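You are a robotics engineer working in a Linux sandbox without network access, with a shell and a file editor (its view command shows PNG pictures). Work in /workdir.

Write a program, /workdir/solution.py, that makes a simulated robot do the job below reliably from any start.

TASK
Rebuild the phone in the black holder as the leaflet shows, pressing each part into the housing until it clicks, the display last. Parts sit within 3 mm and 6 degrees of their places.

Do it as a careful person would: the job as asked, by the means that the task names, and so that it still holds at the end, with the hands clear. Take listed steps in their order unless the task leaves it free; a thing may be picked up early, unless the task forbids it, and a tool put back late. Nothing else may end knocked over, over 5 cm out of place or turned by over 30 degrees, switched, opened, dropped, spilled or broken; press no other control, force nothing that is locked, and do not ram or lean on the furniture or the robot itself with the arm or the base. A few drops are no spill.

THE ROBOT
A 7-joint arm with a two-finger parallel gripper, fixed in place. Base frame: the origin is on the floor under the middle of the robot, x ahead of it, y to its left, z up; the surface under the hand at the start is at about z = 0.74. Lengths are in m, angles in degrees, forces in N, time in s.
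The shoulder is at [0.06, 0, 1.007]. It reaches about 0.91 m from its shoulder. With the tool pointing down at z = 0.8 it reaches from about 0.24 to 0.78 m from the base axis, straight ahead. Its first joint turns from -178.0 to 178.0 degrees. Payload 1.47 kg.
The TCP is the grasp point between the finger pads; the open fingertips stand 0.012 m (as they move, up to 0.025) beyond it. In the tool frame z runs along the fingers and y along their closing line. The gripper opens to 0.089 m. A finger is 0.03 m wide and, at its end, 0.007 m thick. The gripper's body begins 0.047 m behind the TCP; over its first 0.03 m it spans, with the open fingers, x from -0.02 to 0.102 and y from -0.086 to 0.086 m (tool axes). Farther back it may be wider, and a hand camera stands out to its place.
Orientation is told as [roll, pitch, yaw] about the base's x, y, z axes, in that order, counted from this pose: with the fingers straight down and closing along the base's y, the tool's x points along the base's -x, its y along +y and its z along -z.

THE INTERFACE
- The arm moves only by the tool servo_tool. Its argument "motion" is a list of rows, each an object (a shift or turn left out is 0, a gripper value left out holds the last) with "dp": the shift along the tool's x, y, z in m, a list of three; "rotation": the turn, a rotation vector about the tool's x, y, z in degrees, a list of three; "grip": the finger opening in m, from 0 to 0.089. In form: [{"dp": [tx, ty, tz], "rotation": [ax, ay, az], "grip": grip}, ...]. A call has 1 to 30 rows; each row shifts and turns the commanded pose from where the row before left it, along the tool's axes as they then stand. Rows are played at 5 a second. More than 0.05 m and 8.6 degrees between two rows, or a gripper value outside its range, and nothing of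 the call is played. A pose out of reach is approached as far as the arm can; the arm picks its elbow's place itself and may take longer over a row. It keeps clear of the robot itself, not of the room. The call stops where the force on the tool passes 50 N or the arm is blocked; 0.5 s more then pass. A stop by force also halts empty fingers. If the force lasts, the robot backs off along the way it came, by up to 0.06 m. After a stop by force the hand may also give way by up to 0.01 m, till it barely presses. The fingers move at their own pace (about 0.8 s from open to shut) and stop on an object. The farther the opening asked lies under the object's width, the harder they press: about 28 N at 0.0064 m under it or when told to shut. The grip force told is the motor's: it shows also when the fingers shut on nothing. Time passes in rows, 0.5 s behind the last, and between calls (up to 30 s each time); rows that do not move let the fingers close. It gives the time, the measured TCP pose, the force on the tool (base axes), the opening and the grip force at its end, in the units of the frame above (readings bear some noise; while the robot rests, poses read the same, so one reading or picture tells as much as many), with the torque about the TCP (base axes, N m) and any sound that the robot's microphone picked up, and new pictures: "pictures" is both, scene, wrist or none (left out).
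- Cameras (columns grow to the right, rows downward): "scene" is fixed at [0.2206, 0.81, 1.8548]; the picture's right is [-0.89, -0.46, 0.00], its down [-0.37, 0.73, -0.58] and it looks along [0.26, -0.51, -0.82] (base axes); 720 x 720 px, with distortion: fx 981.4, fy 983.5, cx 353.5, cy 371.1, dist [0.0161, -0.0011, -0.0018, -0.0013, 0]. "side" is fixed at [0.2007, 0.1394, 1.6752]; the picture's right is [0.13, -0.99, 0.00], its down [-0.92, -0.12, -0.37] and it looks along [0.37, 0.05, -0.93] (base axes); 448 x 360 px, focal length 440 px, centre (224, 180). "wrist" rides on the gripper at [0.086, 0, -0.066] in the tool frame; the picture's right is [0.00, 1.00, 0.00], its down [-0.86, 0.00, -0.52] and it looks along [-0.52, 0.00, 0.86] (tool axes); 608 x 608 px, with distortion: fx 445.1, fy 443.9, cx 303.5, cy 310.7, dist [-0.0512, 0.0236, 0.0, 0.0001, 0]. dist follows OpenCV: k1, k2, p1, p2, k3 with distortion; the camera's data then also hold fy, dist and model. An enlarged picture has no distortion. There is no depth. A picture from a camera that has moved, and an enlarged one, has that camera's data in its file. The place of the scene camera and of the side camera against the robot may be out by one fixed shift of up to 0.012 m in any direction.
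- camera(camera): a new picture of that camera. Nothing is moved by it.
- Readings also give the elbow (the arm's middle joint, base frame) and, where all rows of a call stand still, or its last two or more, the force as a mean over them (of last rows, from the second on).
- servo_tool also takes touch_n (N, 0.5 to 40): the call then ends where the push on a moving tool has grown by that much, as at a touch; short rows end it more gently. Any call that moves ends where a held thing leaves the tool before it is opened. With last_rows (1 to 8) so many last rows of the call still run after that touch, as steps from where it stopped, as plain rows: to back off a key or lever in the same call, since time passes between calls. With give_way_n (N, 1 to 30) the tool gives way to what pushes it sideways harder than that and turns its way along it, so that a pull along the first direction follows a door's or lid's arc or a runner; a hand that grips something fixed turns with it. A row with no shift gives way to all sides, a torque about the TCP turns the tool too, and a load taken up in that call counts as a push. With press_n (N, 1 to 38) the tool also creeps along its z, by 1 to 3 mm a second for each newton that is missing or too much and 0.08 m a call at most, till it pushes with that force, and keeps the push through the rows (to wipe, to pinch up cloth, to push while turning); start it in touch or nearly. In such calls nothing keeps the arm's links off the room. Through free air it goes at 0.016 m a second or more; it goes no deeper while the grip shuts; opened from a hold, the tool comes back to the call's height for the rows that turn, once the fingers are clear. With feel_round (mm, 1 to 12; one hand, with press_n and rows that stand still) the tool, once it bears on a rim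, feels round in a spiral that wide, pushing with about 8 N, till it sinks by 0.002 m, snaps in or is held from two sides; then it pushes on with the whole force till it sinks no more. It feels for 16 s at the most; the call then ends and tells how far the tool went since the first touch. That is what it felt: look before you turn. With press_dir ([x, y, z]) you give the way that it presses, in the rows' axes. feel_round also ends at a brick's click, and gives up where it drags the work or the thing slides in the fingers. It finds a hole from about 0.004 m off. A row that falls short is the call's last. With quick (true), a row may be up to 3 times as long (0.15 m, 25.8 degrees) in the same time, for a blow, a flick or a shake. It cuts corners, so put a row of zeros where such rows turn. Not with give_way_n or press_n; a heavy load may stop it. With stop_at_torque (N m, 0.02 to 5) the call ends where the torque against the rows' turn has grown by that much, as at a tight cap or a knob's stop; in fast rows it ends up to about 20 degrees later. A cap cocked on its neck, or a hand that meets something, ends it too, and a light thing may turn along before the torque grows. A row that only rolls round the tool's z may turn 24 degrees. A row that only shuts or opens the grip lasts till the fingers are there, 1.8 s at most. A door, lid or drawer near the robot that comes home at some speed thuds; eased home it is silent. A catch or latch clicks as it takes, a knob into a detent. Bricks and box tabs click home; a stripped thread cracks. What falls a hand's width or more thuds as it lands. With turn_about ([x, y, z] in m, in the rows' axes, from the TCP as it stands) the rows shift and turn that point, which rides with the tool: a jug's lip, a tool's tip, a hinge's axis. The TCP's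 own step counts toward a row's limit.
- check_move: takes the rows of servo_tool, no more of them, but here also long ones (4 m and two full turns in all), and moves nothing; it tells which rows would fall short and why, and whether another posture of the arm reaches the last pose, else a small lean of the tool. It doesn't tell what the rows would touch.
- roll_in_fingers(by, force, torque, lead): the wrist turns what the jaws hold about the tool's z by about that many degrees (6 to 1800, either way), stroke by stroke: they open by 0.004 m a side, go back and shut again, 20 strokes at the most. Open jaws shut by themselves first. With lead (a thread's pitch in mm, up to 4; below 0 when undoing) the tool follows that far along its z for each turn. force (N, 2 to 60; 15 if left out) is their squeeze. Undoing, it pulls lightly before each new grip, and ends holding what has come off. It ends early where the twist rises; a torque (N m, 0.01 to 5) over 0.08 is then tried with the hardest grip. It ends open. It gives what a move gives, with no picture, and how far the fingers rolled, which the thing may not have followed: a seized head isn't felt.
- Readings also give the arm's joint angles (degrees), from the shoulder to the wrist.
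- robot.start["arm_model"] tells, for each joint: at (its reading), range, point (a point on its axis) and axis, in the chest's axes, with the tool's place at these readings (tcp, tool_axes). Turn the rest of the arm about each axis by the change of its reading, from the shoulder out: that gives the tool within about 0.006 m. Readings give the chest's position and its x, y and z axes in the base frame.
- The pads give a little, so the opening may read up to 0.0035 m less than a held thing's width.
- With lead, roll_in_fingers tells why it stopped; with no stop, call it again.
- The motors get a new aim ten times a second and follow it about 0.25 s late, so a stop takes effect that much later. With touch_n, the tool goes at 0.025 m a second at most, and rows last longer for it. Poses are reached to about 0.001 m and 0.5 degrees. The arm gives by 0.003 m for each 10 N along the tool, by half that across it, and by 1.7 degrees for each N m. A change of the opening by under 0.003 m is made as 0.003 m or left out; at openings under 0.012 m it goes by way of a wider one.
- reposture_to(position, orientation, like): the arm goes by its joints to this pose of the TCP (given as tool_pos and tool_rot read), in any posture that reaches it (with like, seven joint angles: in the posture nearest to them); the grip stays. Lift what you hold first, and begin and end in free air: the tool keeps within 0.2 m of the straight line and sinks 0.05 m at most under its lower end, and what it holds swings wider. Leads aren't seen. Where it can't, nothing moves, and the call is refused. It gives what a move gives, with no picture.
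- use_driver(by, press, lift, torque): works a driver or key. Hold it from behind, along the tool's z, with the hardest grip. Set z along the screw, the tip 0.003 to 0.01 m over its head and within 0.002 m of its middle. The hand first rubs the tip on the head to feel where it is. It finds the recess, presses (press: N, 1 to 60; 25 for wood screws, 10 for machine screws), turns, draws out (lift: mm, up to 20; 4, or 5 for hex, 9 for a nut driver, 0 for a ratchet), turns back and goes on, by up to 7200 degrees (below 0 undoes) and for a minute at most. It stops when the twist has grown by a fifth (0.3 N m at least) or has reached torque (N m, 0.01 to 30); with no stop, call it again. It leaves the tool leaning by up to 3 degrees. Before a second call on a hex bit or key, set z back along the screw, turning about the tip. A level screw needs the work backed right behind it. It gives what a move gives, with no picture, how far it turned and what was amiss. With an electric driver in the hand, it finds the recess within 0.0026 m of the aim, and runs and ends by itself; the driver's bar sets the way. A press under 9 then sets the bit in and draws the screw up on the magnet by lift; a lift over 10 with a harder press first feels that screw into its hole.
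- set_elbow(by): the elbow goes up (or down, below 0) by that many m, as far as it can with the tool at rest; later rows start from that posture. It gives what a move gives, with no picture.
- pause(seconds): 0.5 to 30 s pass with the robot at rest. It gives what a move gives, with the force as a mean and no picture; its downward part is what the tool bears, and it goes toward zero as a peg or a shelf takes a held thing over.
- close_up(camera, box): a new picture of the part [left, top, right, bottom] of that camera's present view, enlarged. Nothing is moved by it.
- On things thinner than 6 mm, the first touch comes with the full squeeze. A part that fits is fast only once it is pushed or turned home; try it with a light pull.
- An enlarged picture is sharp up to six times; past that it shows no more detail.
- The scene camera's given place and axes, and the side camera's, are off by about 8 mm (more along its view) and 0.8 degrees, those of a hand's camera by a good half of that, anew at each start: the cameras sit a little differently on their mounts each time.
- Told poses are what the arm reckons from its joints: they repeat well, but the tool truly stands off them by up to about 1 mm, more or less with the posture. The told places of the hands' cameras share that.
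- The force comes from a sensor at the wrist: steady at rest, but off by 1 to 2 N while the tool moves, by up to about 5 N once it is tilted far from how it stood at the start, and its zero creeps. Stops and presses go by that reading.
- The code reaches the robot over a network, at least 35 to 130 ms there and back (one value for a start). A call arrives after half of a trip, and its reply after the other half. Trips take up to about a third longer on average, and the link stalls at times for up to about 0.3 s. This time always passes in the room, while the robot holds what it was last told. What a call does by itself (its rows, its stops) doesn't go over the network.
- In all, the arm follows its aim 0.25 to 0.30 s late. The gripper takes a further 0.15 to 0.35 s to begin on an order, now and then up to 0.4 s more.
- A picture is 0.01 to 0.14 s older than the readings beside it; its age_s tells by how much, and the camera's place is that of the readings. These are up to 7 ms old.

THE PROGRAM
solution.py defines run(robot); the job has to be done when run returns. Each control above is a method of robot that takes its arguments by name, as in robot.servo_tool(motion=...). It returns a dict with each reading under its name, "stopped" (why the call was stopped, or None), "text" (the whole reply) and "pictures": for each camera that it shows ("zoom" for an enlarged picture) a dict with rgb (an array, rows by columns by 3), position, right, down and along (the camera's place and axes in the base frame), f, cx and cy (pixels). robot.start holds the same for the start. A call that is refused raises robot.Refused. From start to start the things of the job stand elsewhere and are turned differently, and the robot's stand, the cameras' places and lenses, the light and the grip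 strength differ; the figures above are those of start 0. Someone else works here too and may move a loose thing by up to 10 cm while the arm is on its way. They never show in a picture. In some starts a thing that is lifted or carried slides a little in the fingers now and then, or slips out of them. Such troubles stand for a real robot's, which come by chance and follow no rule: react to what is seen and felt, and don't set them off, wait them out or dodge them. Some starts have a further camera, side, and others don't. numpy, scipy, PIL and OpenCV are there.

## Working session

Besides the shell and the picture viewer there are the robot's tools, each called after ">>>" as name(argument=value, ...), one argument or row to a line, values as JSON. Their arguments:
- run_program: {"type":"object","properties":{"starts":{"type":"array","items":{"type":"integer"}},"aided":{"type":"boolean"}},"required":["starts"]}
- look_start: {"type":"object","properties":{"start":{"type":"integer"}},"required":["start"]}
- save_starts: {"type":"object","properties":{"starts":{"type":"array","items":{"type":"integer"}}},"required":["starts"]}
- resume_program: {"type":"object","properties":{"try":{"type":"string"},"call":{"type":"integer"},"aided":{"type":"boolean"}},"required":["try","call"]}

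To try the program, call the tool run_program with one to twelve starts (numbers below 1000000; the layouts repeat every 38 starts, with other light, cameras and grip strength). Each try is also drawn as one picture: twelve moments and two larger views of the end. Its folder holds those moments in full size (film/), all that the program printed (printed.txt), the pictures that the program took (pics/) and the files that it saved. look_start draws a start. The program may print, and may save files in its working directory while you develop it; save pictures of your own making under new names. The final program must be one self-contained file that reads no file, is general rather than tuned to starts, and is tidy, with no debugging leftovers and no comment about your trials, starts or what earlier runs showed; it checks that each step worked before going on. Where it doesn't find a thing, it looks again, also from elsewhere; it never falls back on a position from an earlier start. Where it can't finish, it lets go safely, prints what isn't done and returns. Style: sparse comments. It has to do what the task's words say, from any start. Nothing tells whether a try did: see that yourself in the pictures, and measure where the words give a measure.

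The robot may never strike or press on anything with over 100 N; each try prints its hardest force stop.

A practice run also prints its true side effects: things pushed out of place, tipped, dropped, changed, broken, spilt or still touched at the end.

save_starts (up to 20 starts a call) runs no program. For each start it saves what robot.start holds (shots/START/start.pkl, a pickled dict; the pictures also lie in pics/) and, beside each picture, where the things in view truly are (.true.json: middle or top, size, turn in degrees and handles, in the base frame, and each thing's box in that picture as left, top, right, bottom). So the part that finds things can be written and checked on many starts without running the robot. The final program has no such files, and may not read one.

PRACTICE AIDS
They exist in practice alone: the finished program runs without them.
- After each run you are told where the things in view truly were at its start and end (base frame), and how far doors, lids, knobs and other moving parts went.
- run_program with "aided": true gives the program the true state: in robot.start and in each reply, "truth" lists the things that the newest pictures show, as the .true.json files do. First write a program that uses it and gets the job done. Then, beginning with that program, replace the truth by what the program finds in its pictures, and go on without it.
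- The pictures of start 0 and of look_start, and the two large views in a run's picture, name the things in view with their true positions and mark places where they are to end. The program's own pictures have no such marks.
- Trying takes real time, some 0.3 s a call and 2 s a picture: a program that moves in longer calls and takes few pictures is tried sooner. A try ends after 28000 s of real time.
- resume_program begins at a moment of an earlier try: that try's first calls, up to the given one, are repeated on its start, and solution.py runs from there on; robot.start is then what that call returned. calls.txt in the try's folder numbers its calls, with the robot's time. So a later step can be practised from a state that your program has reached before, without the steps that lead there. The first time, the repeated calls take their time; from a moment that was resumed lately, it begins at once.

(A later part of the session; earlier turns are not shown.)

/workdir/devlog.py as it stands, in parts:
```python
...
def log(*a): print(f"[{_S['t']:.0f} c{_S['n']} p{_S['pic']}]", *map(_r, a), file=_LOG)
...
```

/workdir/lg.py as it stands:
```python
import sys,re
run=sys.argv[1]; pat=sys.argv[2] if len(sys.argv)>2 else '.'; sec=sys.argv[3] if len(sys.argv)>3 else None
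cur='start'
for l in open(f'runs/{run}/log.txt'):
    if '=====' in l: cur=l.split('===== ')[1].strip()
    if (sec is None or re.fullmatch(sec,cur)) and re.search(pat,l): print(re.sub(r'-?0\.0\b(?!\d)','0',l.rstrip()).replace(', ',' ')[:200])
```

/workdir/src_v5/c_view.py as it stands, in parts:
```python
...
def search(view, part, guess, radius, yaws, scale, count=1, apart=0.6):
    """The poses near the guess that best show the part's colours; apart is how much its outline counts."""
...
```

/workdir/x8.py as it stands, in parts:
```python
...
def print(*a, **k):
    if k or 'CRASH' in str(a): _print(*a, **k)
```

>>> run_program(
  starts=[66,42,47,49,50,54,55,57,59,60],
)

```text
start 66: the program ran to its end; ended at 1894 s after 1376 calls; force stops 0; side effects: none; picture: runs/050_start66/film.png
truly, at the start (base frame, m): phone housing middle [0.712, 0.338, 0.755], turned -58.0 degrees; main board middle [0.64, 0.475, 0.754], turned -58.0 degrees; flat battery middle [0.626, 0.501, 0.751], turned 110.0 degrees; main camera middle [0.718, -0.121, 0.754], turned -91.0 degrees; earpiece middle [0.648, -0.112, 0.754], turned -101.0 degrees; selfie camera middle [0.71, -0.176, 0.754], turned -102.0 degrees; loudspeaker middle [0.574, -0.022, 0.754], turned -92.0 degrees; charging module middle [0.565, -0.092, 0.754], turned -103.0 degrees; vibration motor middle [0.641, -0.167, 0.754], turned -97.0 degrees; shield can middle [0.608, 0.267, 0.753], turned -56.0 degrees; display link middle [0.581, 0.315, 0.753], turned -65.0 degrees; link cover middle [0.554, 0.363, 0.752], turned -57.0 degrees; motor bracket middle [0.524, 0.415, 0.752], turned -64.0 degrees; display panel middle [0.698, -0.036, 0.752], turned -99.0 degrees
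truly, at the end (base frame, m): phone housing middle [0.66, 0.14, 0.757], turned -90.0 degrees; main board middle [0.663, 0.123, 0.758], turned -90.0 degrees; flat battery middle [0.663, 0.152, 0.758], turned -90.0 degrees; main camera middle [0.714, 0.121, 0.758], turned -90.0 degrees; earpiece middle [0.715, 0.141, 0.758], turned -90.0 degrees; loudspeaker middle [0.609, 0.124, 0.758], turned -90.0 degrees; charging module middle [0.609, 0.145, 0.758], turned -90.0 degrees; shield can middle [0.655, 0.123, 0.76], turned -90.0 degrees; display link middle [0.468, 0.128, 0.741], turned -99.0 degrees; link cover middle [0.691, 0.123, 0.761], turned -90.0 degrees; motor bracket middle [0.609, 0.152, 0.76], turned -91.0 degrees; display panel middle [0.66, 0.14, 0.762], turned -90.0 degrees; phone leaflet middle [0.924, 0.148, 0.873], turned -90.0 degrees; small parts board middle [0.649, -0.093, 0.746], turned -98.0 degrees; large parts board middle [0.635, 0.381, 0.746], turned -60.0 degrees
FAILED (display link,)

start 42: the program ran to its end; ended at 2392 s after 1599 calls; force stops 0; side effects: none; picture: runs/050_start42/film.png
truly, at the start (base frame, m): phone housing middle [0.647, 0.33, 0.755], turned -72.0 degrees; main board middle [0.609, 0.481, 0.754], turned -72.0 degrees; flat battery middle [0.731, 0.545, 0.742], turned -159.0 degrees; main camera middle [0.549, -0.039, 0.754], turned -116.0 degrees; earpiece middle [0.49, -0.002, 0.754], turned -126.0 degrees; selfie camera middle [0.52, -0.086, 0.754], turned -127.0 degrees; loudspeaker middle [0.46, 0.111, 0.754], turned -117.0 degrees; charging module middle [0.423, 0.052, 0.754], turned -128.0 degrees; vibration motor middle [0.46, -0.048, 0.754], turned -122.0 degrees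; shield can middle [0.53, 0.286, 0.753], turned -70.0 degrees; display link middle [0.515, 0.339, 0.753], turned -79.0 degrees; link cover middle [0.499, 0.391, 0.752], turned -71.0 degrees; motor bracket middle [0.483, 0.449, 0.752], turned -78.0 degrees; display panel middle [0.567, 0.046, 0.752], turned -124.0 degrees
truly, at the end (base frame, m): phone housing middle [0.61, 0.191, 0.757], turned -90.0 degrees; main board middle [0.612, 0.173, 0.758], turned -90.0 degrees; flat battery middle [0.612, 0.202, 0.758], turned -90.0 degrees; main camera middle [0.663, 0.171, 0.758], turned -91.0 degrees; earpiece middle [0.41, 0.251, 0.742], turned -90.0 degrees; loudspeaker middle [0.558, 0.174, 0.758], turned -90.0 degrees; charging module middle [0.558, 0.195, 0.758], turned -89.0 degrees; shield can middle [0.604, 0.173, 0.76], turned -90.0 degrees; link cover middle [0.64, 0.173, 0.761], turned 89.0 degrees; motor bracket middle [0.558, 0.202, 0.76], turned -87.0 degrees; display panel middle [0.61, 0.191, 0.762], turned -90.0 degrees; large parts board middle [0.583, 0.39, 0.746], turned -74.0 degrees; small parts board middle [0.496, 0.018, 0.746], turned -122.0 degrees; phone leaflet middle [0.875, 0.183, 0.873], turned -92.0 degrees
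FAILED (earpiece,)

start 47: the program ran to its end; ended at 2450 s after 1669 calls; force stops 0; side effects: none; picture: runs/050_start47/film.png
truly, at the start (base frame, m): phone housing middle [0.711, 0.354, 0.755], turned -79.0 degrees; main board middle [0.692, 0.507, 0.754], turned -79.0 degrees; flat battery middle [0.548, 0.417, 0.751], turned -98.0 degrees; main camera middle [0.706, -0.042, 0.754], turned -89.0 degrees; earpiece middle [0.636, -0.036, 0.754], turned -99.0 degrees; selfie camera middle [0.701, -0.097, 0.754], turned -100.0 degrees; loudspeaker middle [0.558, 0.051, 0.754], turned -90.0 degrees; charging module middle [0.552, -0.019, 0.754], turned -101.0 degrees; vibration motor middle [0.632, -0.091, 0.754], turned -95.0 degrees; shield can middle [0.589, 0.324, 0.753], turned -77.0 degrees; display link middle [0.581, 0.379, 0.753], turned -86.0 degrees; link cover middle [0.573, 0.433, 0.753], turned -80.0 degrees; motor bracket middle [0.563, 0.492, 0.752], turned -85.0 degrees; display panel middle [0.683, 0.042, 0.752], turned -97.0 degrees; large parts board middle [0.655, 0.421, 0.746], turned -81.0 degrees; small parts board middle [0.633, -0.016, 0.746], turned -95.0 degrees
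truly, at the end (base frame, m): phone housing middle [0.66, 0.19, 0.757], turned -90.0 degrees; main board middle [0.662, 0.173, 0.758], turned -90.0 degrees; flat battery middle [0.662, 0.202, 0.758], turned -90.0 degrees; main camera middle [0.713, 0.171, 0.758], turned -89.0 degrees; earpiece middle [0.715, 0.191, 0.758], turned -89.0 degrees; loudspeaker middle [0.608, 0.174, 0.758], turned -90.0 degrees; charging module middle [0.608, 0.195, 0.758], turned -90.0 degrees; vibration motor middle [0.63, 0.132, 0.742], turned 90.0 degrees; shield can middle [0.654, 0.173, 0.76], turned -93.0 degrees; link cover middle [0.69, 0.173, 0.761], turned -90.0 degrees; motor bracket middle [0.608, 0.202, 0.76], turned -91.0 degrees; display panel middle [0.66, 0.19, 0.762], turned -90.0 degrees; small parts board middle [0.633, -0.016, 0.746], turned -95.0 degrees; phone leaflet middle [0.919, 0.136, 0.873], turned -91.0 degrees; large parts board middle [0.655, 0.421, 0.746], turned -81.0 degrees
FAILED (vibration motor,)

start 49: the program ran to its end; ended at 1836 s after 1268 calls; force stops 0; side effects: none; picture: runs/050_start49/film.png
truly, at the start (base frame, m): phone housing middle [0.384, -0.525, 0.755], turned -167.0 degrees; main board middle [0.537, -0.501, 0.754], turned -167.0 degrees; flat battery middle [0.607, -0.474, 0.745], turned 123.0 degrees; main camera middle [-0.012, -0.524, 0.754], turned 158.0 degrees; earpiece middle [0.021, -0.462, 0.754], turned 148.0 degrees; selfie camera middle [-0.061, -0.498, 0.754], turned 147.0 degrees; loudspeaker middle [0.131, -0.424, 0.754], turned 157.0 degrees; charging module middle [0.069, -0.392, 0.754], turned 146.0 degrees; vibration motor middle [-0.028, -0.436, 0.754], turned 152.0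 degrees; shield can middle [0.351, -0.404, 0.753], turned -165.0 degrees; display link middle [0.405, -0.394, 0.753], turned -174.0 degrees; link cover middle [0.459, -0.384, 0.752], turned -166.0 degrees; motor bracket middle [0.518, -0.372, 0.752], turned -173.0 degrees; display panel middle [0.075, -0.536, 0.752], turned 150.0 degrees; large parts board middle [0.449, -0.467, 0.746], turned -169.0 degrees
truly, at the end (base frame, m): phone housing middle [0.24, -0.56, 0.757], turned 180.0 degrees; main board middle [0.222, -0.562, 0.758], turned 180.0 degrees; flat battery middle [0.251, -0.562, 0.758], turned 180.0 degrees; main camera middle [0.22, -0.613, 0.758], turned 178.0 degrees; loudspeaker middle [0.223, -0.508, 0.758], turned 180.0 degrees; charging module middle [0.244, -0.508, 0.758], turned 179.0 degrees; shield can middle [0.222, -0.554, 0.76], turned 180.0 degrees; link cover middle [0.222, -0.59, 0.761], turned 180.0 degrees; motor bracket middle [0.251, -0.508, 0.76], turned 180.0 degrees; display panel middle [0.24, -0.56, 0.762], turned 180.0 degrees; phone leaflet middle [0.33, -0.77, 0.873], turned 172.0 degrees; small parts board middle [0.041, -0.467, 0.746], turned 152.0 degrees; large parts board middle [0.449, -0.467, 0.746], turned -169.0 degrees

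start 50: the program ran to its end; ended at 3239 s after 2728 calls; force stops 0; side effects: none; picture: runs/050_start50/film.png
truly, at the start (base frame, m): phone housing middle [0.639, 0.13, 0.755], turned -112.0 degrees; main board middle [0.708, 0.269, 0.754], turned -112.0 degrees; flat battery middle [0.627, 0.303, 0.751], turned 41.0 degrees; main camera middle [0.712, -0.229, 0.754], turned -98.0 degrees; earpiece middle [0.644, -0.212, 0.754], turned -108.0 degrees; selfie camera middle [0.698, -0.282, 0.754], turned -109.0 degrees; loudspeaker middle [0.581, -0.113, 0.754], turned -99.0 degrees; charging module middle [0.564, -0.181, 0.754], turned -110.0 degrees; vibration motor middle [0.63, -0.265, 0.754], turned -104.0 degrees; shield can middle [0.521, 0.173, 0.753], turned -110.0 degrees; display link middle [0.544, 0.223, 0.753], turned -119.0 degrees; link cover middle [0.567, 0.273, 0.752], turned -111.0 degrees; motor bracket middle [0.591, 0.327, 0.753], turned -118.0 degrees; display panel middle [0.703, -0.142, 0.752], turned -106.0 degrees; large parts board middle [0.629, 0.217, 0.746], turned -114.0 degrees; phone clip middle [0.616, 0.438, 0.788], turned -90.0 degrees
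truly, at the end (base frame, m): phone housing middle [0.71, -0.01, 0.757], turned -90.0 degrees; main board middle [0.712, -0.028, 0.758], turned -90.0 degrees; flat battery middle [0.712, 0.001, 0.758], turned -90.0 degrees; main camera middle [0.763, -0.029, 0.758], turned -91.0 degrees; earpiece middle [0.681, -0.099, 0.746], turned 76.0 degrees; selfie camera middle [0.758, -0.075, 0.742], turned -134.0 degrees; loudspeaker middle [0.658, -0.027, 0.758], turned -90.0 degrees; charging module middle [0.658, -0.006, 0.758], turned -90.0 degrees; shield can middle [0.704, -0.028, 0.76], turned -91.0 degrees; link cover middle [0.74, -0.027, 0.761], turned -90.0 degrees; motor bracket middle [0.658, 0.001, 0.76], turned -91.0 degrees; display panel middle [0.71, -0.01, 0.762], turned -90.0 degrees; small parts board middle [0.644, -0.191, 0.746], turned -104.0 degrees; phone leaflet middle [0.96, -0.107, 0.873], turned -87.0 degrees; large parts board middle [0.629, 0.217, 0.746], turned -114.0 degrees
FAILED (selfie camera,)
FAILED (earpiece,)

start 54: the program ran to its end; ended at 2699 s after 1862 calls; force stops 0; side effects: none; picture: runs/050_start54/film.png
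truly, at the start (base frame, m): phone housing middle [0.6, 0.392, 0.755], turned -111.0 degrees; main board middle [0.665, 0.533, 0.754], turned -111.0 degrees; flat battery middle [0.418, 0.298, 0.742], turned -82.0 degrees; main camera middle [0.692, -0.004, 0.754], turned -85.0 degrees; earpiece middle [0.622, -0.003, 0.754], turned -95.0 degrees; selfie camera middle [0.691, -0.059, 0.754], turned -96.0 degrees; loudspeaker middle [0.538, 0.078, 0.754], turned -86.0 degrees; charging module middle [0.537, 0.008, 0.754], turned -97.0 degrees; vibration motor middle [0.621, -0.058, 0.754], turned -91.0 degrees; shield can middle [0.481, 0.432, 0.753], turned -109.0 degrees; display link middle [0.503, 0.483, 0.753], turned -118.0 degrees; link cover middle [0.524, 0.533, 0.752], turned -110.0 degrees; motor bracket middle [0.548, 0.589, 0.752], turned -117.0 degrees; display panel middle [0.663, 0.078, 0.752], turned -93.0 degrees; phone clip middle [0.516, 0.688, 0.788], turned -90.0 degrees
truly, at the end (base frame, m): phone housing middle [0.61, 0.24, 0.757], turned -90.0 degrees; main board middle [0.612, 0.222, 0.758], turned -90.0 degrees; flat battery middle [0.612, 0.251, 0.758], turned -90.0 degrees; main camera middle [0.663, 0.22, 0.758], turned -90.0 degrees; earpiece middle [0.665, 0.241, 0.758], turned -90.0 degrees; loudspeaker middle [0.558, 0.223, 0.758], turned -90.0 degrees; charging module middle [0.558, 0.244, 0.758], turned -90.0 degrees; vibration motor middle [0.664, 0.111, 0.746], turned 101.0 degrees; shield can middle [0.604, 0.222, 0.76], turned -90.0 degrees; link cover middle [0.64, 0.222, 0.761], turned -91.0 degrees; motor bracket middle [0.558, 0.251, 0.76], turned -91.0 degrees; display panel middle [0.61, 0.24, 0.762], turned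 -90.0 degrees; small parts board middle [0.617, 0.017, 0.746], turned -91.0 degrees; phone leaflet middle [0.885, 0.203, 0.873], turned -90.0 degrees; large parts board middle [0.588, 0.479, 0.746], turned -113.0 degrees
FAILED (vibration motor,)

start 55: the program ran to its end; ended at 3267 s after 2616 calls; force stops 0; side effects: none; picture: runs/050_start55/film.png
truly, at the start (base frame, m): phone housing middle [0.631, 0.267, 0.755], turned -100.0 degrees; main board middle [0.667, 0.418, 0.754], turned -100.0 degrees; flat battery middle [0.505, 0.265, 0.752], turned 80.0 degrees; main camera middle [0.597, -0.124, 0.754], turned -112.0 degrees; earpiece middle [0.535, -0.092, 0.754], turned -122.0 degrees; selfie camera middle [0.571, -0.173, 0.754], turned -123.0 degrees; loudspeaker middle [0.496, 0.018, 0.754], turned -113.0 degrees; charging module middle [0.464, -0.044, 0.754], turned -124.0 degrees; vibration motor middle [0.509, -0.141, 0.754], turned -118.0 degrees; shield can middle [0.507, 0.282, 0.755], turned -97.0 degrees; display link middle [0.518, 0.336, 0.753], turned -107.0 degrees; link cover middle [0.529, 0.39, 0.752], turned -99.0 degrees; motor bracket middle [0.541, 0.449, 0.752], turned -106.0 degrees; display panel middle [0.608, -0.038, 0.752], turned -120.0 degrees; small parts board middle [0.539, -0.072, 0.746], turned -118.0 degrees; large parts board middle [0.602, 0.35, 0.746], turned -102.0 degrees
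truly, at the end (base frame, m): phone housing middle [0.66, 0.14, 0.757], turned -90.0 degrees; main board middle [0.662, 0.122, 0.758], turned -90.0 degrees; flat battery middle [0.662, 0.151, 0.758], turned -90.0 degrees; main camera middle [0.713, 0.121, 0.758], turned -90.0 degrees; earpiece middle [0.715, 0.141, 0.758], turned 90.0 degrees; loudspeaker middle [0.608, 0.123, 0.758], turned -89.0 degrees; charging module middle [0.608, 0.144, 0.758], turned -91.0 degrees; shield can middle [0.654, 0.123, 0.76], turned -89.0 degrees; display link middle [0.635, 0.211, 0.741], turned -98.0 degrees; link cover middle [0.647, 0.233, 0.744], turned -104.0 degrees; motor bracket middle [0.608, 0.151, 0.76], turned 90.0 degrees; display panel middle [0.66, 0.14, 0.762], turned -90.0 degrees; phone leaflet middle [0.876, 0.055, 0.873], turned -86.0 degrees; large parts board middle [0.602, 0.35, 0.746], turned -102.0 degrees; small parts board middle [0.54, -0.072, 0.746], turned -118.0 degrees
FAILED (display link,)
FAILED (link cover,)

start 57: the program ran to its end; ended at 1904 s after 1413 calls; force stops 0; side effects: none; picture: runs/050_start57/film.png
truly, at the start (base frame, m): phone housing middle [0.684, 0.01, 0.755], turned -87.0 degrees; main board middle [0.686, 0.165, 0.754], turned -87.0 degrees; flat battery middle [0.433, -0.02, 0.742], turned -21.0 degrees; main camera middle [0.634, -0.323, 0.754], turned -80.0 degrees; earpiece middle [0.564, -0.328, 0.754], turned -90.0 degrees; selfie camera middle [0.638, -0.378, 0.754], turned -91.0 degrees; loudspeaker middle [0.474, -0.255, 0.754], turned -81.0 degrees; charging module middle [0.479, -0.324, 0.754], turned -92.0 degrees; vibration motor middle [0.568, -0.383, 0.754], turned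 -86.0 degrees; shield can middle [0.559, -0.003, 0.753], turned -85.0 degrees; display link middle [0.558, 0.052, 0.753], turned -94.0 degrees; link cover middle [0.557, 0.107, 0.752], turned -86.0 degrees; motor bracket middle [0.555, 0.167, 0.752], turned -93.0 degrees; display panel middle [0.598, -0.244, 0.752], turned -88.0 degrees; phone clip middle [0.516, 0.338, 0.788], turned -90.0 degrees; red button middle [0.52, 0.386, 0.749], turned -90.0 degrees
truly, at the end (base frame, m): phone housing middle [0.61, -0.11, 0.757], turned -90.0 degrees; main board middle [0.612, -0.128, 0.758], turned -90.0 degrees; flat battery middle [0.612, -0.099, 0.758], turned -90.0 degrees; main camera middle [0.663, -0.129, 0.758], turned -90.0 degrees; earpiece middle [0.665, -0.109, 0.758], turned -90.0 degrees; loudspeaker middle [0.558, -0.127, 0.758], turned -89.0 degrees; charging module middle [0.558, -0.106, 0.758], turned -91.0 degrees; shield can middle [0.604, -0.128, 0.76], turned -90.0 degrees; link cover middle [0.64, -0.127, 0.761], turned -90.0 degrees; motor bracket middle [0.558, -0.099, 0.76], turned -90.0 degrees; display panel middle [0.61, -0.11, 0.762], turned -90.0 degrees; large parts board middle [0.637, 0.084, 0.746], turned -89.0 degrees; small parts board middle [0.558, -0.309, 0.746], turned -86.0 degrees; phone leaflet middle [0.879, -0.11, 0.873], turned -90.0 degrees

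start 59: the program ran to its end; ended at 1843 s after 1302 calls; force stops 0; side effects: none; picture: runs/050_start59/film.png
truly, at the start (base frame, m): phone housing middle [0.41, -0.534, 0.755], turned 172.0 degrees; main board middle [0.561, -0.566, 0.754], turned 172.0 degrees; flat battery middle [0.558, -0.472, 0.746], turned -176.0 degrees; main camera middle [0.055, -0.596, 0.754], turned -174.0 degrees; earpiece middle [0.055, -0.526, 0.754], turned 176.0 degrees; selfie camera middle [0.0, -0.596, 0.754], turned 175.0 degrees; loudspeaker middle [0.135, -0.441, 0.754], turned -175.0 degrees; charging module middle [0.065, -0.441, 0.754], turned 174.0 degrees; vibration motor middle [0.0, -0.526, 0.754], turned -180.0 degrees; shield can middle [0.422, -0.409, 0.753], turned 174.0 degrees; display link middle [0.476, -0.419, 0.753], turned 165.0 degrees; link cover middle [0.53, -0.428, 0.752], turned 173.0 degrees; motor bracket middle [0.589, -0.439, 0.752], turned 166.0 degrees; display panel middle [0.137, -0.566, 0.752], turned 178.0 degrees
truly, at the end (base frame, m): phone housing middle [0.29, -0.56, 0.757], turned 180.0 degrees; main board middle [0.272, -0.562, 0.758], turned 180.0 degrees; flat battery middle [0.301, -0.562, 0.758], turned 180.0 degrees; main camera middle [0.27, -0.613, 0.758], turned 179.0 degrees; earpiece middle [0.291, -0.615, 0.758], turned 180.0 degrees; loudspeaker middle [0.273, -0.508, 0.758], turned 180.0 degrees; charging module middle [0.294, -0.508, 0.758], turned 179.0 degrees; shield can middle [0.272, -0.554, 0.76], turned 179.0 degrees; display link middle [0.272, -0.59, 0.759], turned -1.0 degrees; link cover middle [0.272, -0.59, 0.761], turned 179.0 degrees; motor bracket middle [0.301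, -0.508, 0.76], turned -180.0 degrees; display panel middle [0.29, -0.56, 0.762], turned 180.0 degrees; phone leaflet middle [0.334, -0.774, 0.873], turned 178.0 degrees; small parts board middle [0.075, -0.521, 0.746], turned -180.0 degrees; large parts board middle [0.501, -0.504, 0.746], turned 171.0 degrees

start 60: the program ran to its end; ended at 4580 s after 3522 calls; force stops 0; side effects: none; picture: runs/050_start60/film.png
truly, at the start (base frame, m): phone housing middle [0.672, 0.204, 0.755], turned -85.0 degrees; main board middle [0.669, 0.359, 0.754], turned -85.0 degrees; flat battery middle [0.585, 0.334, 0.751], turned 96.0 degrees; main camera middle [0.73, -0.129, 0.754], turned -90.0 degrees; earpiece middle [0.66, -0.122, 0.754], turned -100.0 degrees; selfie camera middle [0.724, -0.183, 0.754], turned -101.0 degrees; loudspeaker middle [0.583, -0.034, 0.754], turned -91.0 degrees; charging module middle [0.576, -0.103, 0.754], turned -102.0 degrees; vibration motor middle [0.655, -0.177, 0.754], turned -96.0 degrees; shield can middle [0.548, 0.187, 0.753], turned -83.0 degrees; display link middle [0.545, 0.242, 0.753], turned -92.0 degrees; link cover middle [0.542, 0.297, 0.752], turned -84.0 degrees; motor bracket middle [0.539, 0.357, 0.752], turned -90.0 degrees; display panel middle [0.708, -0.044, 0.752], turned -98.0 degrees; large parts board middle [0.623, 0.276, 0.746], turned -87.0 degrees
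truly, at the end (base frame, m): phone housing middle [0.66, 0.09, 0.757], turned -90.0 degrees; main board middle [0.662, 0.073, 0.758], turned -90.0 degrees; flat battery middle [0.662, 0.102, 0.758], turned -90.0 degrees; main camera middle [0.713, 0.071, 0.758], turned -91.0 degrees; earpiece middle [0.715, 0.091, 0.758], turned -90.0 degrees; loudspeaker middle [0.604, 0.074, 0.762], turned -95.0 degrees; charging module middle [0.608, 0.094, 0.758], turned -90.0 degrees; shield can middle [0.654, 0.073, 0.76], turned -91.0 degrees; link cover middle [0.69, 0.073, 0.761], turned -90.0 degrees; motor bracket middle [0.608, 0.101, 0.76], turned -91.0 degrees; display panel middle [0.659, 0.09, 0.764], turned -90.0 degrees; large parts board middle [0.623, 0.276, 0.746], turned -87.0 degrees; small parts board middle [0.657, -0.101, 0.746], turned -96.0 degrees; phone leaflet middle [0.914, 0.018, 0.873], turned -93.0 degrees
FAILED (vibration motor,)
FAILED (loudspeaker,)
FAILED (display,)
```

```bash
cd /workdir && cp final_v5.py solution.py && echo "### 66 link"; python lg.py 050_start66 "INJECT|TROUBLE|found|plan|shove|depth|touch|put" "display link" | cut -c1-150 | head -70;  echo "### 42 ear"; python lg.py 050_start42 "INJECT|TROUBLE|found|plan|shove|depth|touch|put" "earpiece" | cut -c1-150 | head -50
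```

```text
### 66 link
[1117 c776 p152] plan display link [7.44 [180 0 0 1 10]] [581.73 313.62 749.83 0 0 -65.27]
[1130 c783 p153] touch 0.89 7.75
[1131 c784 p153] plan display link [7.44 [180 0 0 1 10]] [581.41 314.13 753.19 0 0 -65.1]
[1139 c790 p154] depth 3.11 1.21 [0.11 -0.07 -0.2]
[1151 c799 p155] INJECT 0.4
[1151 c799 p155] TROUBLE the display link slipped out
[1161 c814 p165] found overturned display link 2 [647.23 245.09 741.32 0 0 -79.14]
[1161 c814 p165] plan overturned display link [247.78 [180 -3.5 60 1 10]] [647.23 245.09 741.32 0 0 -79.14]
[1178 c820 p166] touch 3.55 -1.92
[1179 c821 p166] plan overturned display link [79.74 [180 -3.5 60 1 10]] [647.33 245.25 743.52 0 0 -79.02]
[1192 c830 p167] depth 3.04 2.56 [-0.23 -0.35 1.91]
[1327 c955 p238] TROUBLE the display link is nowhere to be seen
[1438 c1066 p309] TROUBLE the display link is nowhere to be seen
### 42 ear
[420 c292 p67] plan earpiece [9.0 [180 0 0 1 10]] [489.75 -1.49 750.2 0 0 -126.03]
[436 c300 p68] touch -0.44 7.8
[437 c301 p68] plan earpiece [9.0 [180 0 0 1 10]] [488.1 -1.4 752.26 0 0 -126.03]
[446 c308 p69] depth 4.06 2.16 [0.12 -0.09 -0.15]
[458 c317 p70] INJECT 0.41
[458 c317 p70] TROUBLE the earpiece slipped out
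[468 c333 p80] found overturned earpiece 4.6 [662.23 187.81 768.52 -8.89 -21.63 -91.03]
[468 c333 p80] plan overturned earpiece [18.16 [180 -6.0 60 1 10]] [662.23 187.81 768.52 -8.89 -21.63 -91.03]
[480 c337 p81] plan overturned earpiece [321.56 [180 6.0 60 0 10]] [664.73 192.56 752.43 20.24 -3.86 -89.54]
[480 c337 p81] shove overturned earpiece [664.73 192.56 752.43 20.24 -3.86 -89.54] [[174.78 [-26.97 0.22 33.15] [59.02 2.88 10.4]]]
[493 c341 p81] shoved [1.03 -48.92 -0.79] [1.06 -59.99 0] None
[494 c342 p81] TROUBLE the overturned earpiece had to be pushed into the open
[497 c344 p81] plan overturned earpiece [49.11 [180 -6.0 60 0 5]] [665.76 143.63 752.43 20.24 -3.86 -89.54]
[506 c349 p82] TROUBLE the overturned earpiece is not where it was seen
[516 c365 p93] found overturned earpiece 4.6 [549.58 71.66 763.36 -18.44 -3.8 -108.48]
[516 c365 p93] plan overturned earpiece [60.05 [90 -1.0 0 1 10]] [549.58 71.66 763.36 -18.44 -3.8 -108.48]
[532 c371 p94] touch -0.2 0.68
[533 c372 p94] plan overturned earpiece [60.06 [90 -1.0 0 1 10]] [547.56 71.51 754.46 0 0 -109.59]
[541 c378 p95] depth 4.06 2.16 [0.17 -0.02 -0.05]
[559 c387 p96] plan overturned earpiece [60.07 [90 -1.0 0 1 10]] [408.52 250.03 740.46 0 0 -89.87]
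[571 c394 p97] touch -0.62 -0.09
[572 c395 p97] plan overturned earpiece [60.07 [90 -1.0 0 1 10]] [408.97 249.9 740.37 0 0 -89.92]
[580 c401 p98] depth 4.37 2.4 [0.36 0.02 -0.05]
[597 c411 p99] plan overturned earpiece [60.07 [90 -1.0 0 1 10]] [409.64 250.76 740.46 0 0 -90.04]
[609 c418 p100] touch -0.94 -0.21
[610 c419 p100] plan overturned earpiece [60.07 [90 -1.0 0 1 10]] [409.37 250.85 740.25 0 0 -89.84]
[618 c425 p101] depth 3.85 1.95 [0.28 -0.14 -0.22]
[636 c436 p102] plan overturned earpiece [60.07 [90 -1.0 0 1 10]] [409.74 250.14 740.46 0 0 -89.76]
[648 c443 p103] touch -0.46 -0.02
[649 c444 p103] plan overturned earpiece [60.07 [90 -1.0 0 1 10]] [410.13 250.36 740.44 0 0 -89.81]
[658 c451 p104] depth 4.84 2.4 [0.34 0.04 0.18]
[675 c461 p105] plan overturned earpiece [60.07 [90 -1.0 0 1 10]] [408.92 250.66 740.46 0 0 -89.88]
[687 c468 p106] touch -1.08 -0.07
[688 c469 p106] plan overturned earpiece [60.07 [90 -1.0 0 1 10]] [409.04 251.34 740.39 0 0 -89.71]
[696 c475 p107] depth 4.09 2.19 [0.23 -0.14 -0.09]
[712 c485 p108] plan overturned earpiece [60.07 [90 -1.0 0 1 10]] [409.58 249.98 740.46 0 0 -89.79]
[724 c492 p109] touch -0.86 -0.11
[725 c493 p109] plan overturned earpiece [60.07 [90 -1.0 0 1 10]] [409.35 251.31 740.35 0 0 -90.11]
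[733 c499 p110] depth 3.85 1.95 [0.21 -0.01 -0.09]
[750 c509 p111] plan overturned earpiece [60.07 [90 -1.0 0 1 10]] [409.54 249.82 740.46 0 0 -89.64]
[762 c516 p112] touch -0.97 -0.09
[763 c517 p112] plan overturned earpiece [60.07 [90 -1.0 0 1 10]] [409.58 251.05 740.37 0 0 -89.66]
[772 c524 p113] depth 4.77 2.4 [0.33 0.06 -0.13]
[789 c534 p114] plan overturned earpiece [60.07 [90 -1.0 0 1 10]] [409.46 250.59 740.46 0 0 -89.73]
[801 c541 p115] touch -0.62 -0.1
[802 c542 p115] plan overturned earpiece [60.07 [90 -1.0 0 1 10]] [408.53 250.84 740.36 0 0 -89.38]
[813 c550 p116] depth 3.96 2.06 [0.31 0.18 0]
[830 c560 p117] plan overturned earpiece [60.07 [90 -1.0 0 1 10]] [409.16 250.39 740.46 0 0 -89.67]
[842 c567 p118] touch -0.52 0.01
[843 c568 p118] plan overturned earpiece [60.07 [90 -1.0 0 1 10]] [409.3 251.3 740.47 0 0 -90.05]
```

```bash
cd /workdir && cat > lg2.py <<'E'
import sys,re
run,sec=sys.argv[1:3]; n=int(sys.argv[3]) if len(sys.argv)>3 else 40
cur='';on=False;out=[]
for l in open(f'runs/{run}/log.txt'):
    if '=====' in l: cur=l.split('===== ')[1].strip()
    if cur!=sec: continue
    if 'INJECT' in l or 'TROUBLE' in l: on=True
    if on and re.search("TROUBLE|found|plan|shove|depth|touch|put|felt|push",l):
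        l=re.sub(r'^\[\d+ ','[',l.rstrip()).replace(sec,'').replace('overturned','OV').replace('TROUBLE the','!').replace(', ',' ')
        l=re.sub(r'-?\d+\.\d+',lambda m:(f'{float(m[0]):.0f}' if abs(float(m[0]))>=10 else f'{float(m[0]):.1f}').replace('-0.0','0').replace('0.0','0'),l)
        out.append(re.sub(' +',' ',l))
print('###',run,sec,len(out)); print('\n'.join(out[:n]))
E
python lg2.py 050_start47 "vibration motor" 45; python lg2.py 050_start50 "selfie camera" 40; python lg2.py 050_start50 earpiece 40; python lg2.py 050_start54 "vibration motor" 40
```

```text
### 050_start47 vibration motor 46
[c487 p103] ! slipped out
[c502 p113] found OV 4.2 [630 132 748 -7.0 -4.7 -89]
[c502 p113] plan OV [18 [180 0 60 1 10]] [630 132 748 -7.0 -4.7 -89]
[c505 p114] ! OV is not where it was seen
[c522 p124] found OV 4.2 [631 131 733 -1.1 3.0 -94]
[c522 p124] plan OV [426 [0 0 18 1 5]] [631 131 733 -1.1 3.0 -94]
[c525 p125] plan OV [261 [180 0 60 1 10]] [630 132 741 0 0 -94]
[c525 p125] shove OV [630 132 741 0 0 -94] [[272 [24 0 25] [-10 0 0]]]
[c531 p125] shoved [1.1 15 3.6] [0.8 10 0] None
[c532 p125] ! OV had to be pushed into the open
[c534 p125] plan OV [494 [180 0 60 1 10]] [631 147 741 0 0 -94]
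[c541 p126] ! OV is not where it was seen
[c601 p173] found OV 11 [631 128 742 0 0 -10]
[c601 p173] plan OV [24 [90 0 60 1 10]] [631 128 742 0 0 -10]
[c604 p174] ! OV is not where it was seen
[c771 p285] found 4.2 [748 704 742 0 0 -90]
[c771 p285] plan [852 [180 0 60 1 10]] [748 704 742 0 0 -90]
[c773 p285] ! hand did not get where it was going
[c778 p285] plan [879 [90 0 60 1 10]] [748 704 742 0 0 -90]
[c781 p285] ! hand did not get where it was going
[c783 p285] plan [892 [180 0 60 1 10]] [748 704 742 0 0 -90]
[c785 p285] ! hand did not get where it was going
[c790 p285] plan [919 [90 0 60 1 10]] [748 704 742 0 0 -90]
[c793 p285] ! hand did not get where it was going
[c795 p285] plan [932 [180 0 60 1 10]] [748 704 742 0 0 -90]
[c796 p285] ! hand did not get where it was going
[c801 p285] plan [959 [90 0 60 1 10]] [748 704 742 0 0 -90]
[c804 p285] ! hand did not get where it was going
[c807 p285] plan [971 [180 0 54 1 10]] [748 704 742 0 0 -90]
[c809 p285] ! hand did not get where it was going
[c814 p285] plan [995 [90 0 54 1 10]] [748 704 742 0 0 -90]
[c816 p285] ! hand did not get where it was going
[c818 p285] plan [1005 [180 0 60 1 10]] [748 704 742 0 0 -90]
[c820 p285] ! hand did not get where it was going
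[c825 p285] plan [1032 [90 0 60 1 10]] [748 704 742 0 0 -90]
[c828 p285] ! hand did not get where it was going
[c832 p285] plan [1045 [180 0 54 1 10]] [748 704 742 0 0 -90]
[c834 p285] ! hand did not get where it was going
[c839 p285] plan [1068 [90 0 54 1 10]] [748 704 742 0 0 -90]
[c841 p285] ! hand did not get where it was going
[c843 p285] plan [1079 [180 0 60 1 10]] [748 704 742 0 0 -90]
[c845 p285] ! hand did not get where it was going
[c850 p285] plan [1104 [90 0 48 1 10]] [748 704 742 0 0 -90]
[c852 p285] ! hand did not get where it was going
[c856 p285] plan [1112 [180 0 48 1 10]] [748 704 742 0 0 -90]
### 050_start50 selfie camera 45
[c295 p75] ! slipped out
[c311 p86] found OV 4.6 [758 -76 737 0 0 -134]
[c311 p86] plan OV [428 [180 -1.0 60 1 5]] [758 -76 737 0 0 -134]
[c317 p87] touch 7.4 0.1
[c318 p87] ! OV is not where it was seen
[c334 p98] found OV 4.6 [758 -74 734 5.6 4.5 -134]
[c334 p98] plan OV [563 [90 1.0 24 1 5]] [758 -74 734 5.6 4.5 -134]
[c337 p99] ! OV is not where it was seen
[c382 p134] found OV 10 [650 -125 754 0 0 -107]
[c382 p134] plan OV [18 [0 -1.0 60 1 10]] [650 -125 754 0 0 -107]
[c389 p135] touch -5.3 -7.7
[c390 p135] ! OV is not where it was seen
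[c425 p163] found OV 4.6 [758 -79 755 -5.3 -12 44]
[c425 p163] plan OV [64 [270 -1.0 0 1 10]] [758 -79 755 -5.3 -12 44]
[c431 p164] touch -7.7 3.4
[c432 p164] ! OV is not where it was seen
[c567 p278] found OV 10 [725 42 748 26 27 173]
[c567 p278] plan OV [50 [270 0 60 0 10]] [725 42 748 26 27 173]
[c570 p279] ! OV is not where it was seen
[c594 p296] found OV 10 [755 14 763 0 0 -90]
[c594 p296] plan OV [74 [0 -1.0 0 1 10]] [755 14 763 0 0 -90]
[c600 p297] touch -7.2 -4.8
[c601 p297] ! OV is not where it was seen
[c644 p333] found OV 10 [651 -121 754 0 0 -107]
[c644 p333] plan OV [56 [180 1.0 60 1 10]] [651 -121 754 0 0 -107]
[c650 p334] touch 0.3 -7.6
[c651 p334] ! OV is not where it was seen
[c716 p388] found OV 10 [756 13 758 0 0 -91]
[c716 p388] plan OV [88 [90 0 0 1 10]] [756 13 758 0 0 -91]
[c720 p389] plan OV [86 [90 0 -12 1 10]] [757 23 755 0 0 179]
[c726 p390] ! OV is no longer where it was
[c728 p390] plan OV [98 [180 0 18 1 10]] [757 23 755 0 0 179]
[c731 p391] ! OV is not where it was seen
[c807 p456] found OV 10 [631 45 754 27 27 173]
[c807 p456] plan OV [50 [90 0 60 0.5 10]] [631 45 754 27 27 173]
[c810 p457] ! OV is not where it was seen
[c849 p487] found OV 10 [652 -121 754 0 0 -107]
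[c849 p487] plan OV [66 [0 1.0 60 1 10]] [652 -121 754 0 0 -107]
[c856 p488] touch -3.5 -7.4
[c857 p488] ! OV is not where it was seen
### 050_start50 earpiece 78
[c1246 p765] ! slipped out
[c1261 p775] found OV 4.6 [764 -13 768 -8.4 -21 -92]
[c1261 p775] plan OV [60 [0 -6.0 0 1 10]] [764 -13 768 -8.4 -21 -92]
[c1267 p776] touch -7.2 -0.7
[c1268 p776] ! OV is not where it was seen
[c1283 p786] found OV 4.6 [764 -8.3 768 0 0 -91]
[c1283 p786] plan OV [61 [180 -6.0 0 1 10]] [764 -8.3 768 0 0 -91]
[c1286 p787] plan OV [64 [180 -6.0 12 1 10]] [765 -2.6 761 -4.8 -5.4 -91]
[c1294 p788] depth 4.0 2.3 [-0.7 1.1 1.4]
[c1297 p788] ! OV slipped out
[c1312 p798] found OV 4.6 [764 -7.6 769 0 0 -91]
[c1312 p798] plan OV [65 [90 -1.0 18 1 10]] [764 -7.6 769 0 0 -91]
[c1315 p799] ! OV is not where it was seen
[c1334 p813] found OV 20 [699 -25 762 0 0 -90]
[c1334 p813] plan OV [30 [0 -1.0 60 1 10]] [699 -25 762 0 0 -90]
[c1340 p814] touch -8.3 3.4
[c1341 p814] ! OV is not where it was seen
[c1361 p828] found OV 4.6 [765 12 760 39 21 -83]
[c1361 p828] plan OV [85 [180 6.0 60 1 5]] [765 12 760 39 21 -83]
[c1365 p829] plan OV [145 [0 -6.0 12 0 10]] [765 13 756 39 21 -83]
[c1365 p829] shove OV [765 13 756 39 21 -83] [[20 [-23 -1.2 29] [55 11 41]]]
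[c1371 p829] shoved [6.1 -47 -0.1] [9.7 -69 0] None
[c1372 p829] ! OV had to be pushed into the open
[c1374 p829] plan OV [79 [0 -6.0 12 0.5 10]] [771 -35 756 39 21 -83]
[c1379 p830] ! OV is not where it was seen
[c1395 p842] found OV 4.6 [748 7.3 763 0 0 -91]
[c1395 p842] plan OV [62 [180 -6.0 6 1 10]] [748 7.3 763 0 0 -91]
[c1401 p843] touch -7.3 1.1
[c1402 p843] ! OV is not where it was seen
[c1422 p858] found OV 20 [764 8.1 770 3.6 27 177]
[c1422 p858] plan OV [66 [90 0 0 0 10]] [764 8.1 770 3.6 27 177]
[c1425 p859] ! OV is not where it was seen
[c1451 p874] found OV 20 [700 -25 764 0 0 -91]
[c1451 p874] plan OV [30 [180 -1.0 60 1 10]] [700 -25 764 0 0 -91]
[c1454 p875] plan OV [31 [0 -1.0 60 1 10]] [697 -27 756 -0.3 8.5 -90]
[c1465 p876] depth 4.0 3.7 [-0.9 0.2 -0.1]
[c1468 p876] ! OV slipped out
[c1486 p890] found OV 20 [697 -27 771 -13 -7.4 -90]
[c1486 p890] plan OV [30 [180 -1.0 60 1 10]] [697 -27 771 -13 -7.4 -90]
[c1489 p891] ! OV is not where it was seen
### 050_start54 vibration motor 47
[c624 p131] ! slipped out
[c633 p133] found 4.2 [613 109 750 0 0 -91]
[c633 p133] plan [78 [0 0 42 1 10]] [613 109 750 0 0 -91]
[c639 p134] touch -3.6 -4.5
[c640 p134] ! is not where it was seen
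[c648 p136] found 4.2 [613 110 750 0 0 -91]
[c648 p136] plan [86 [180 0 42 1 10]] [613 110 750 0 0 -91]
[c654 p137] touch -0.4 -1.3
[c655 p137] plan [17 [180 0 -6 1 10]] [614 109 752 0 0 -91]
[c661 p138] ! is no longer where it was
[c663 p138] plan [30 [90 0 0 1 10]] [614 109 752 0 0 -91]
[c668 p139] ! is not where it was seen
[c682 p149] found OV 4.2 [613 121 746 3.6 7.4 -89]
[c682 p149] plan OV [43 [0 0 60 1 10]] [613 121 746 3.6 7.4 -89]
[c685 p150] ! OV is not where it was seen
[c700 p160] found OV 4.2 [614 121 737 -0.6 -7.1 -86]
[c700 p160] plan OV [374 [0 0 60 0 10]] [614 121 737 -0.6 -7.1 -86]
[c703 p161] ! OV is not where it was seen
[c847 p260] found 4.2 [697 732 741 0 0 -91]
[c847 p260] plan [739 [180 0 60 1 10]] [697 732 741 0 0 -91]
[c849 p260] ! hand did not get where it was going
[c854 p260] plan [779 [180 0 60 1 10]] [697 732 741 0 0 -91]
[c856 p260] ! hand did not get where it was going
[c861 p260] plan [819 [180 0 60 1 10]] [697 732 741 0 0 -91]
[c863 p260] ! hand did not get where it was going
[c868 p260] plan [859 [90 0 60 1 10]] [697 732 741 0 0 -91]
[c871 p260] ! hand did not get where it was going
[c874 p260] plan [859 [180 0 60 1 10]] [697 732 741 0 0 -91]
[c876 p260] ! hand did not get where it was going
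[c878 p260] plan [896 [180 0 54 1 10]] [697 732 741 0 0 -91]
[c880 p260] ! hand did not get where it was going
[c882 p260] plan [899 [90 0 60 1 10]] [697 732 741 0 0 -91]
[c885 p260] ! hand did not get where it was going
[c889 p260] plan [932 [180 0 60 1 10]] [697 732 741 0 0 -91]
[c890 p260] ! hand did not get where it was going
[c895 p260] plan [939 [90 0 60 1 10]] [697 732 741 0 0 -91]
[c898 p260] ! hand did not get where it was going
[c900 p260] plan [969 [180 0 54 1 10]] [697 732 741 0 0 -91]
[c902 p260] ! hand did not get where it was going
[c906 p260] plan [977 [90 0 54 1 10]] [697 732 741 0 0 -91]
```

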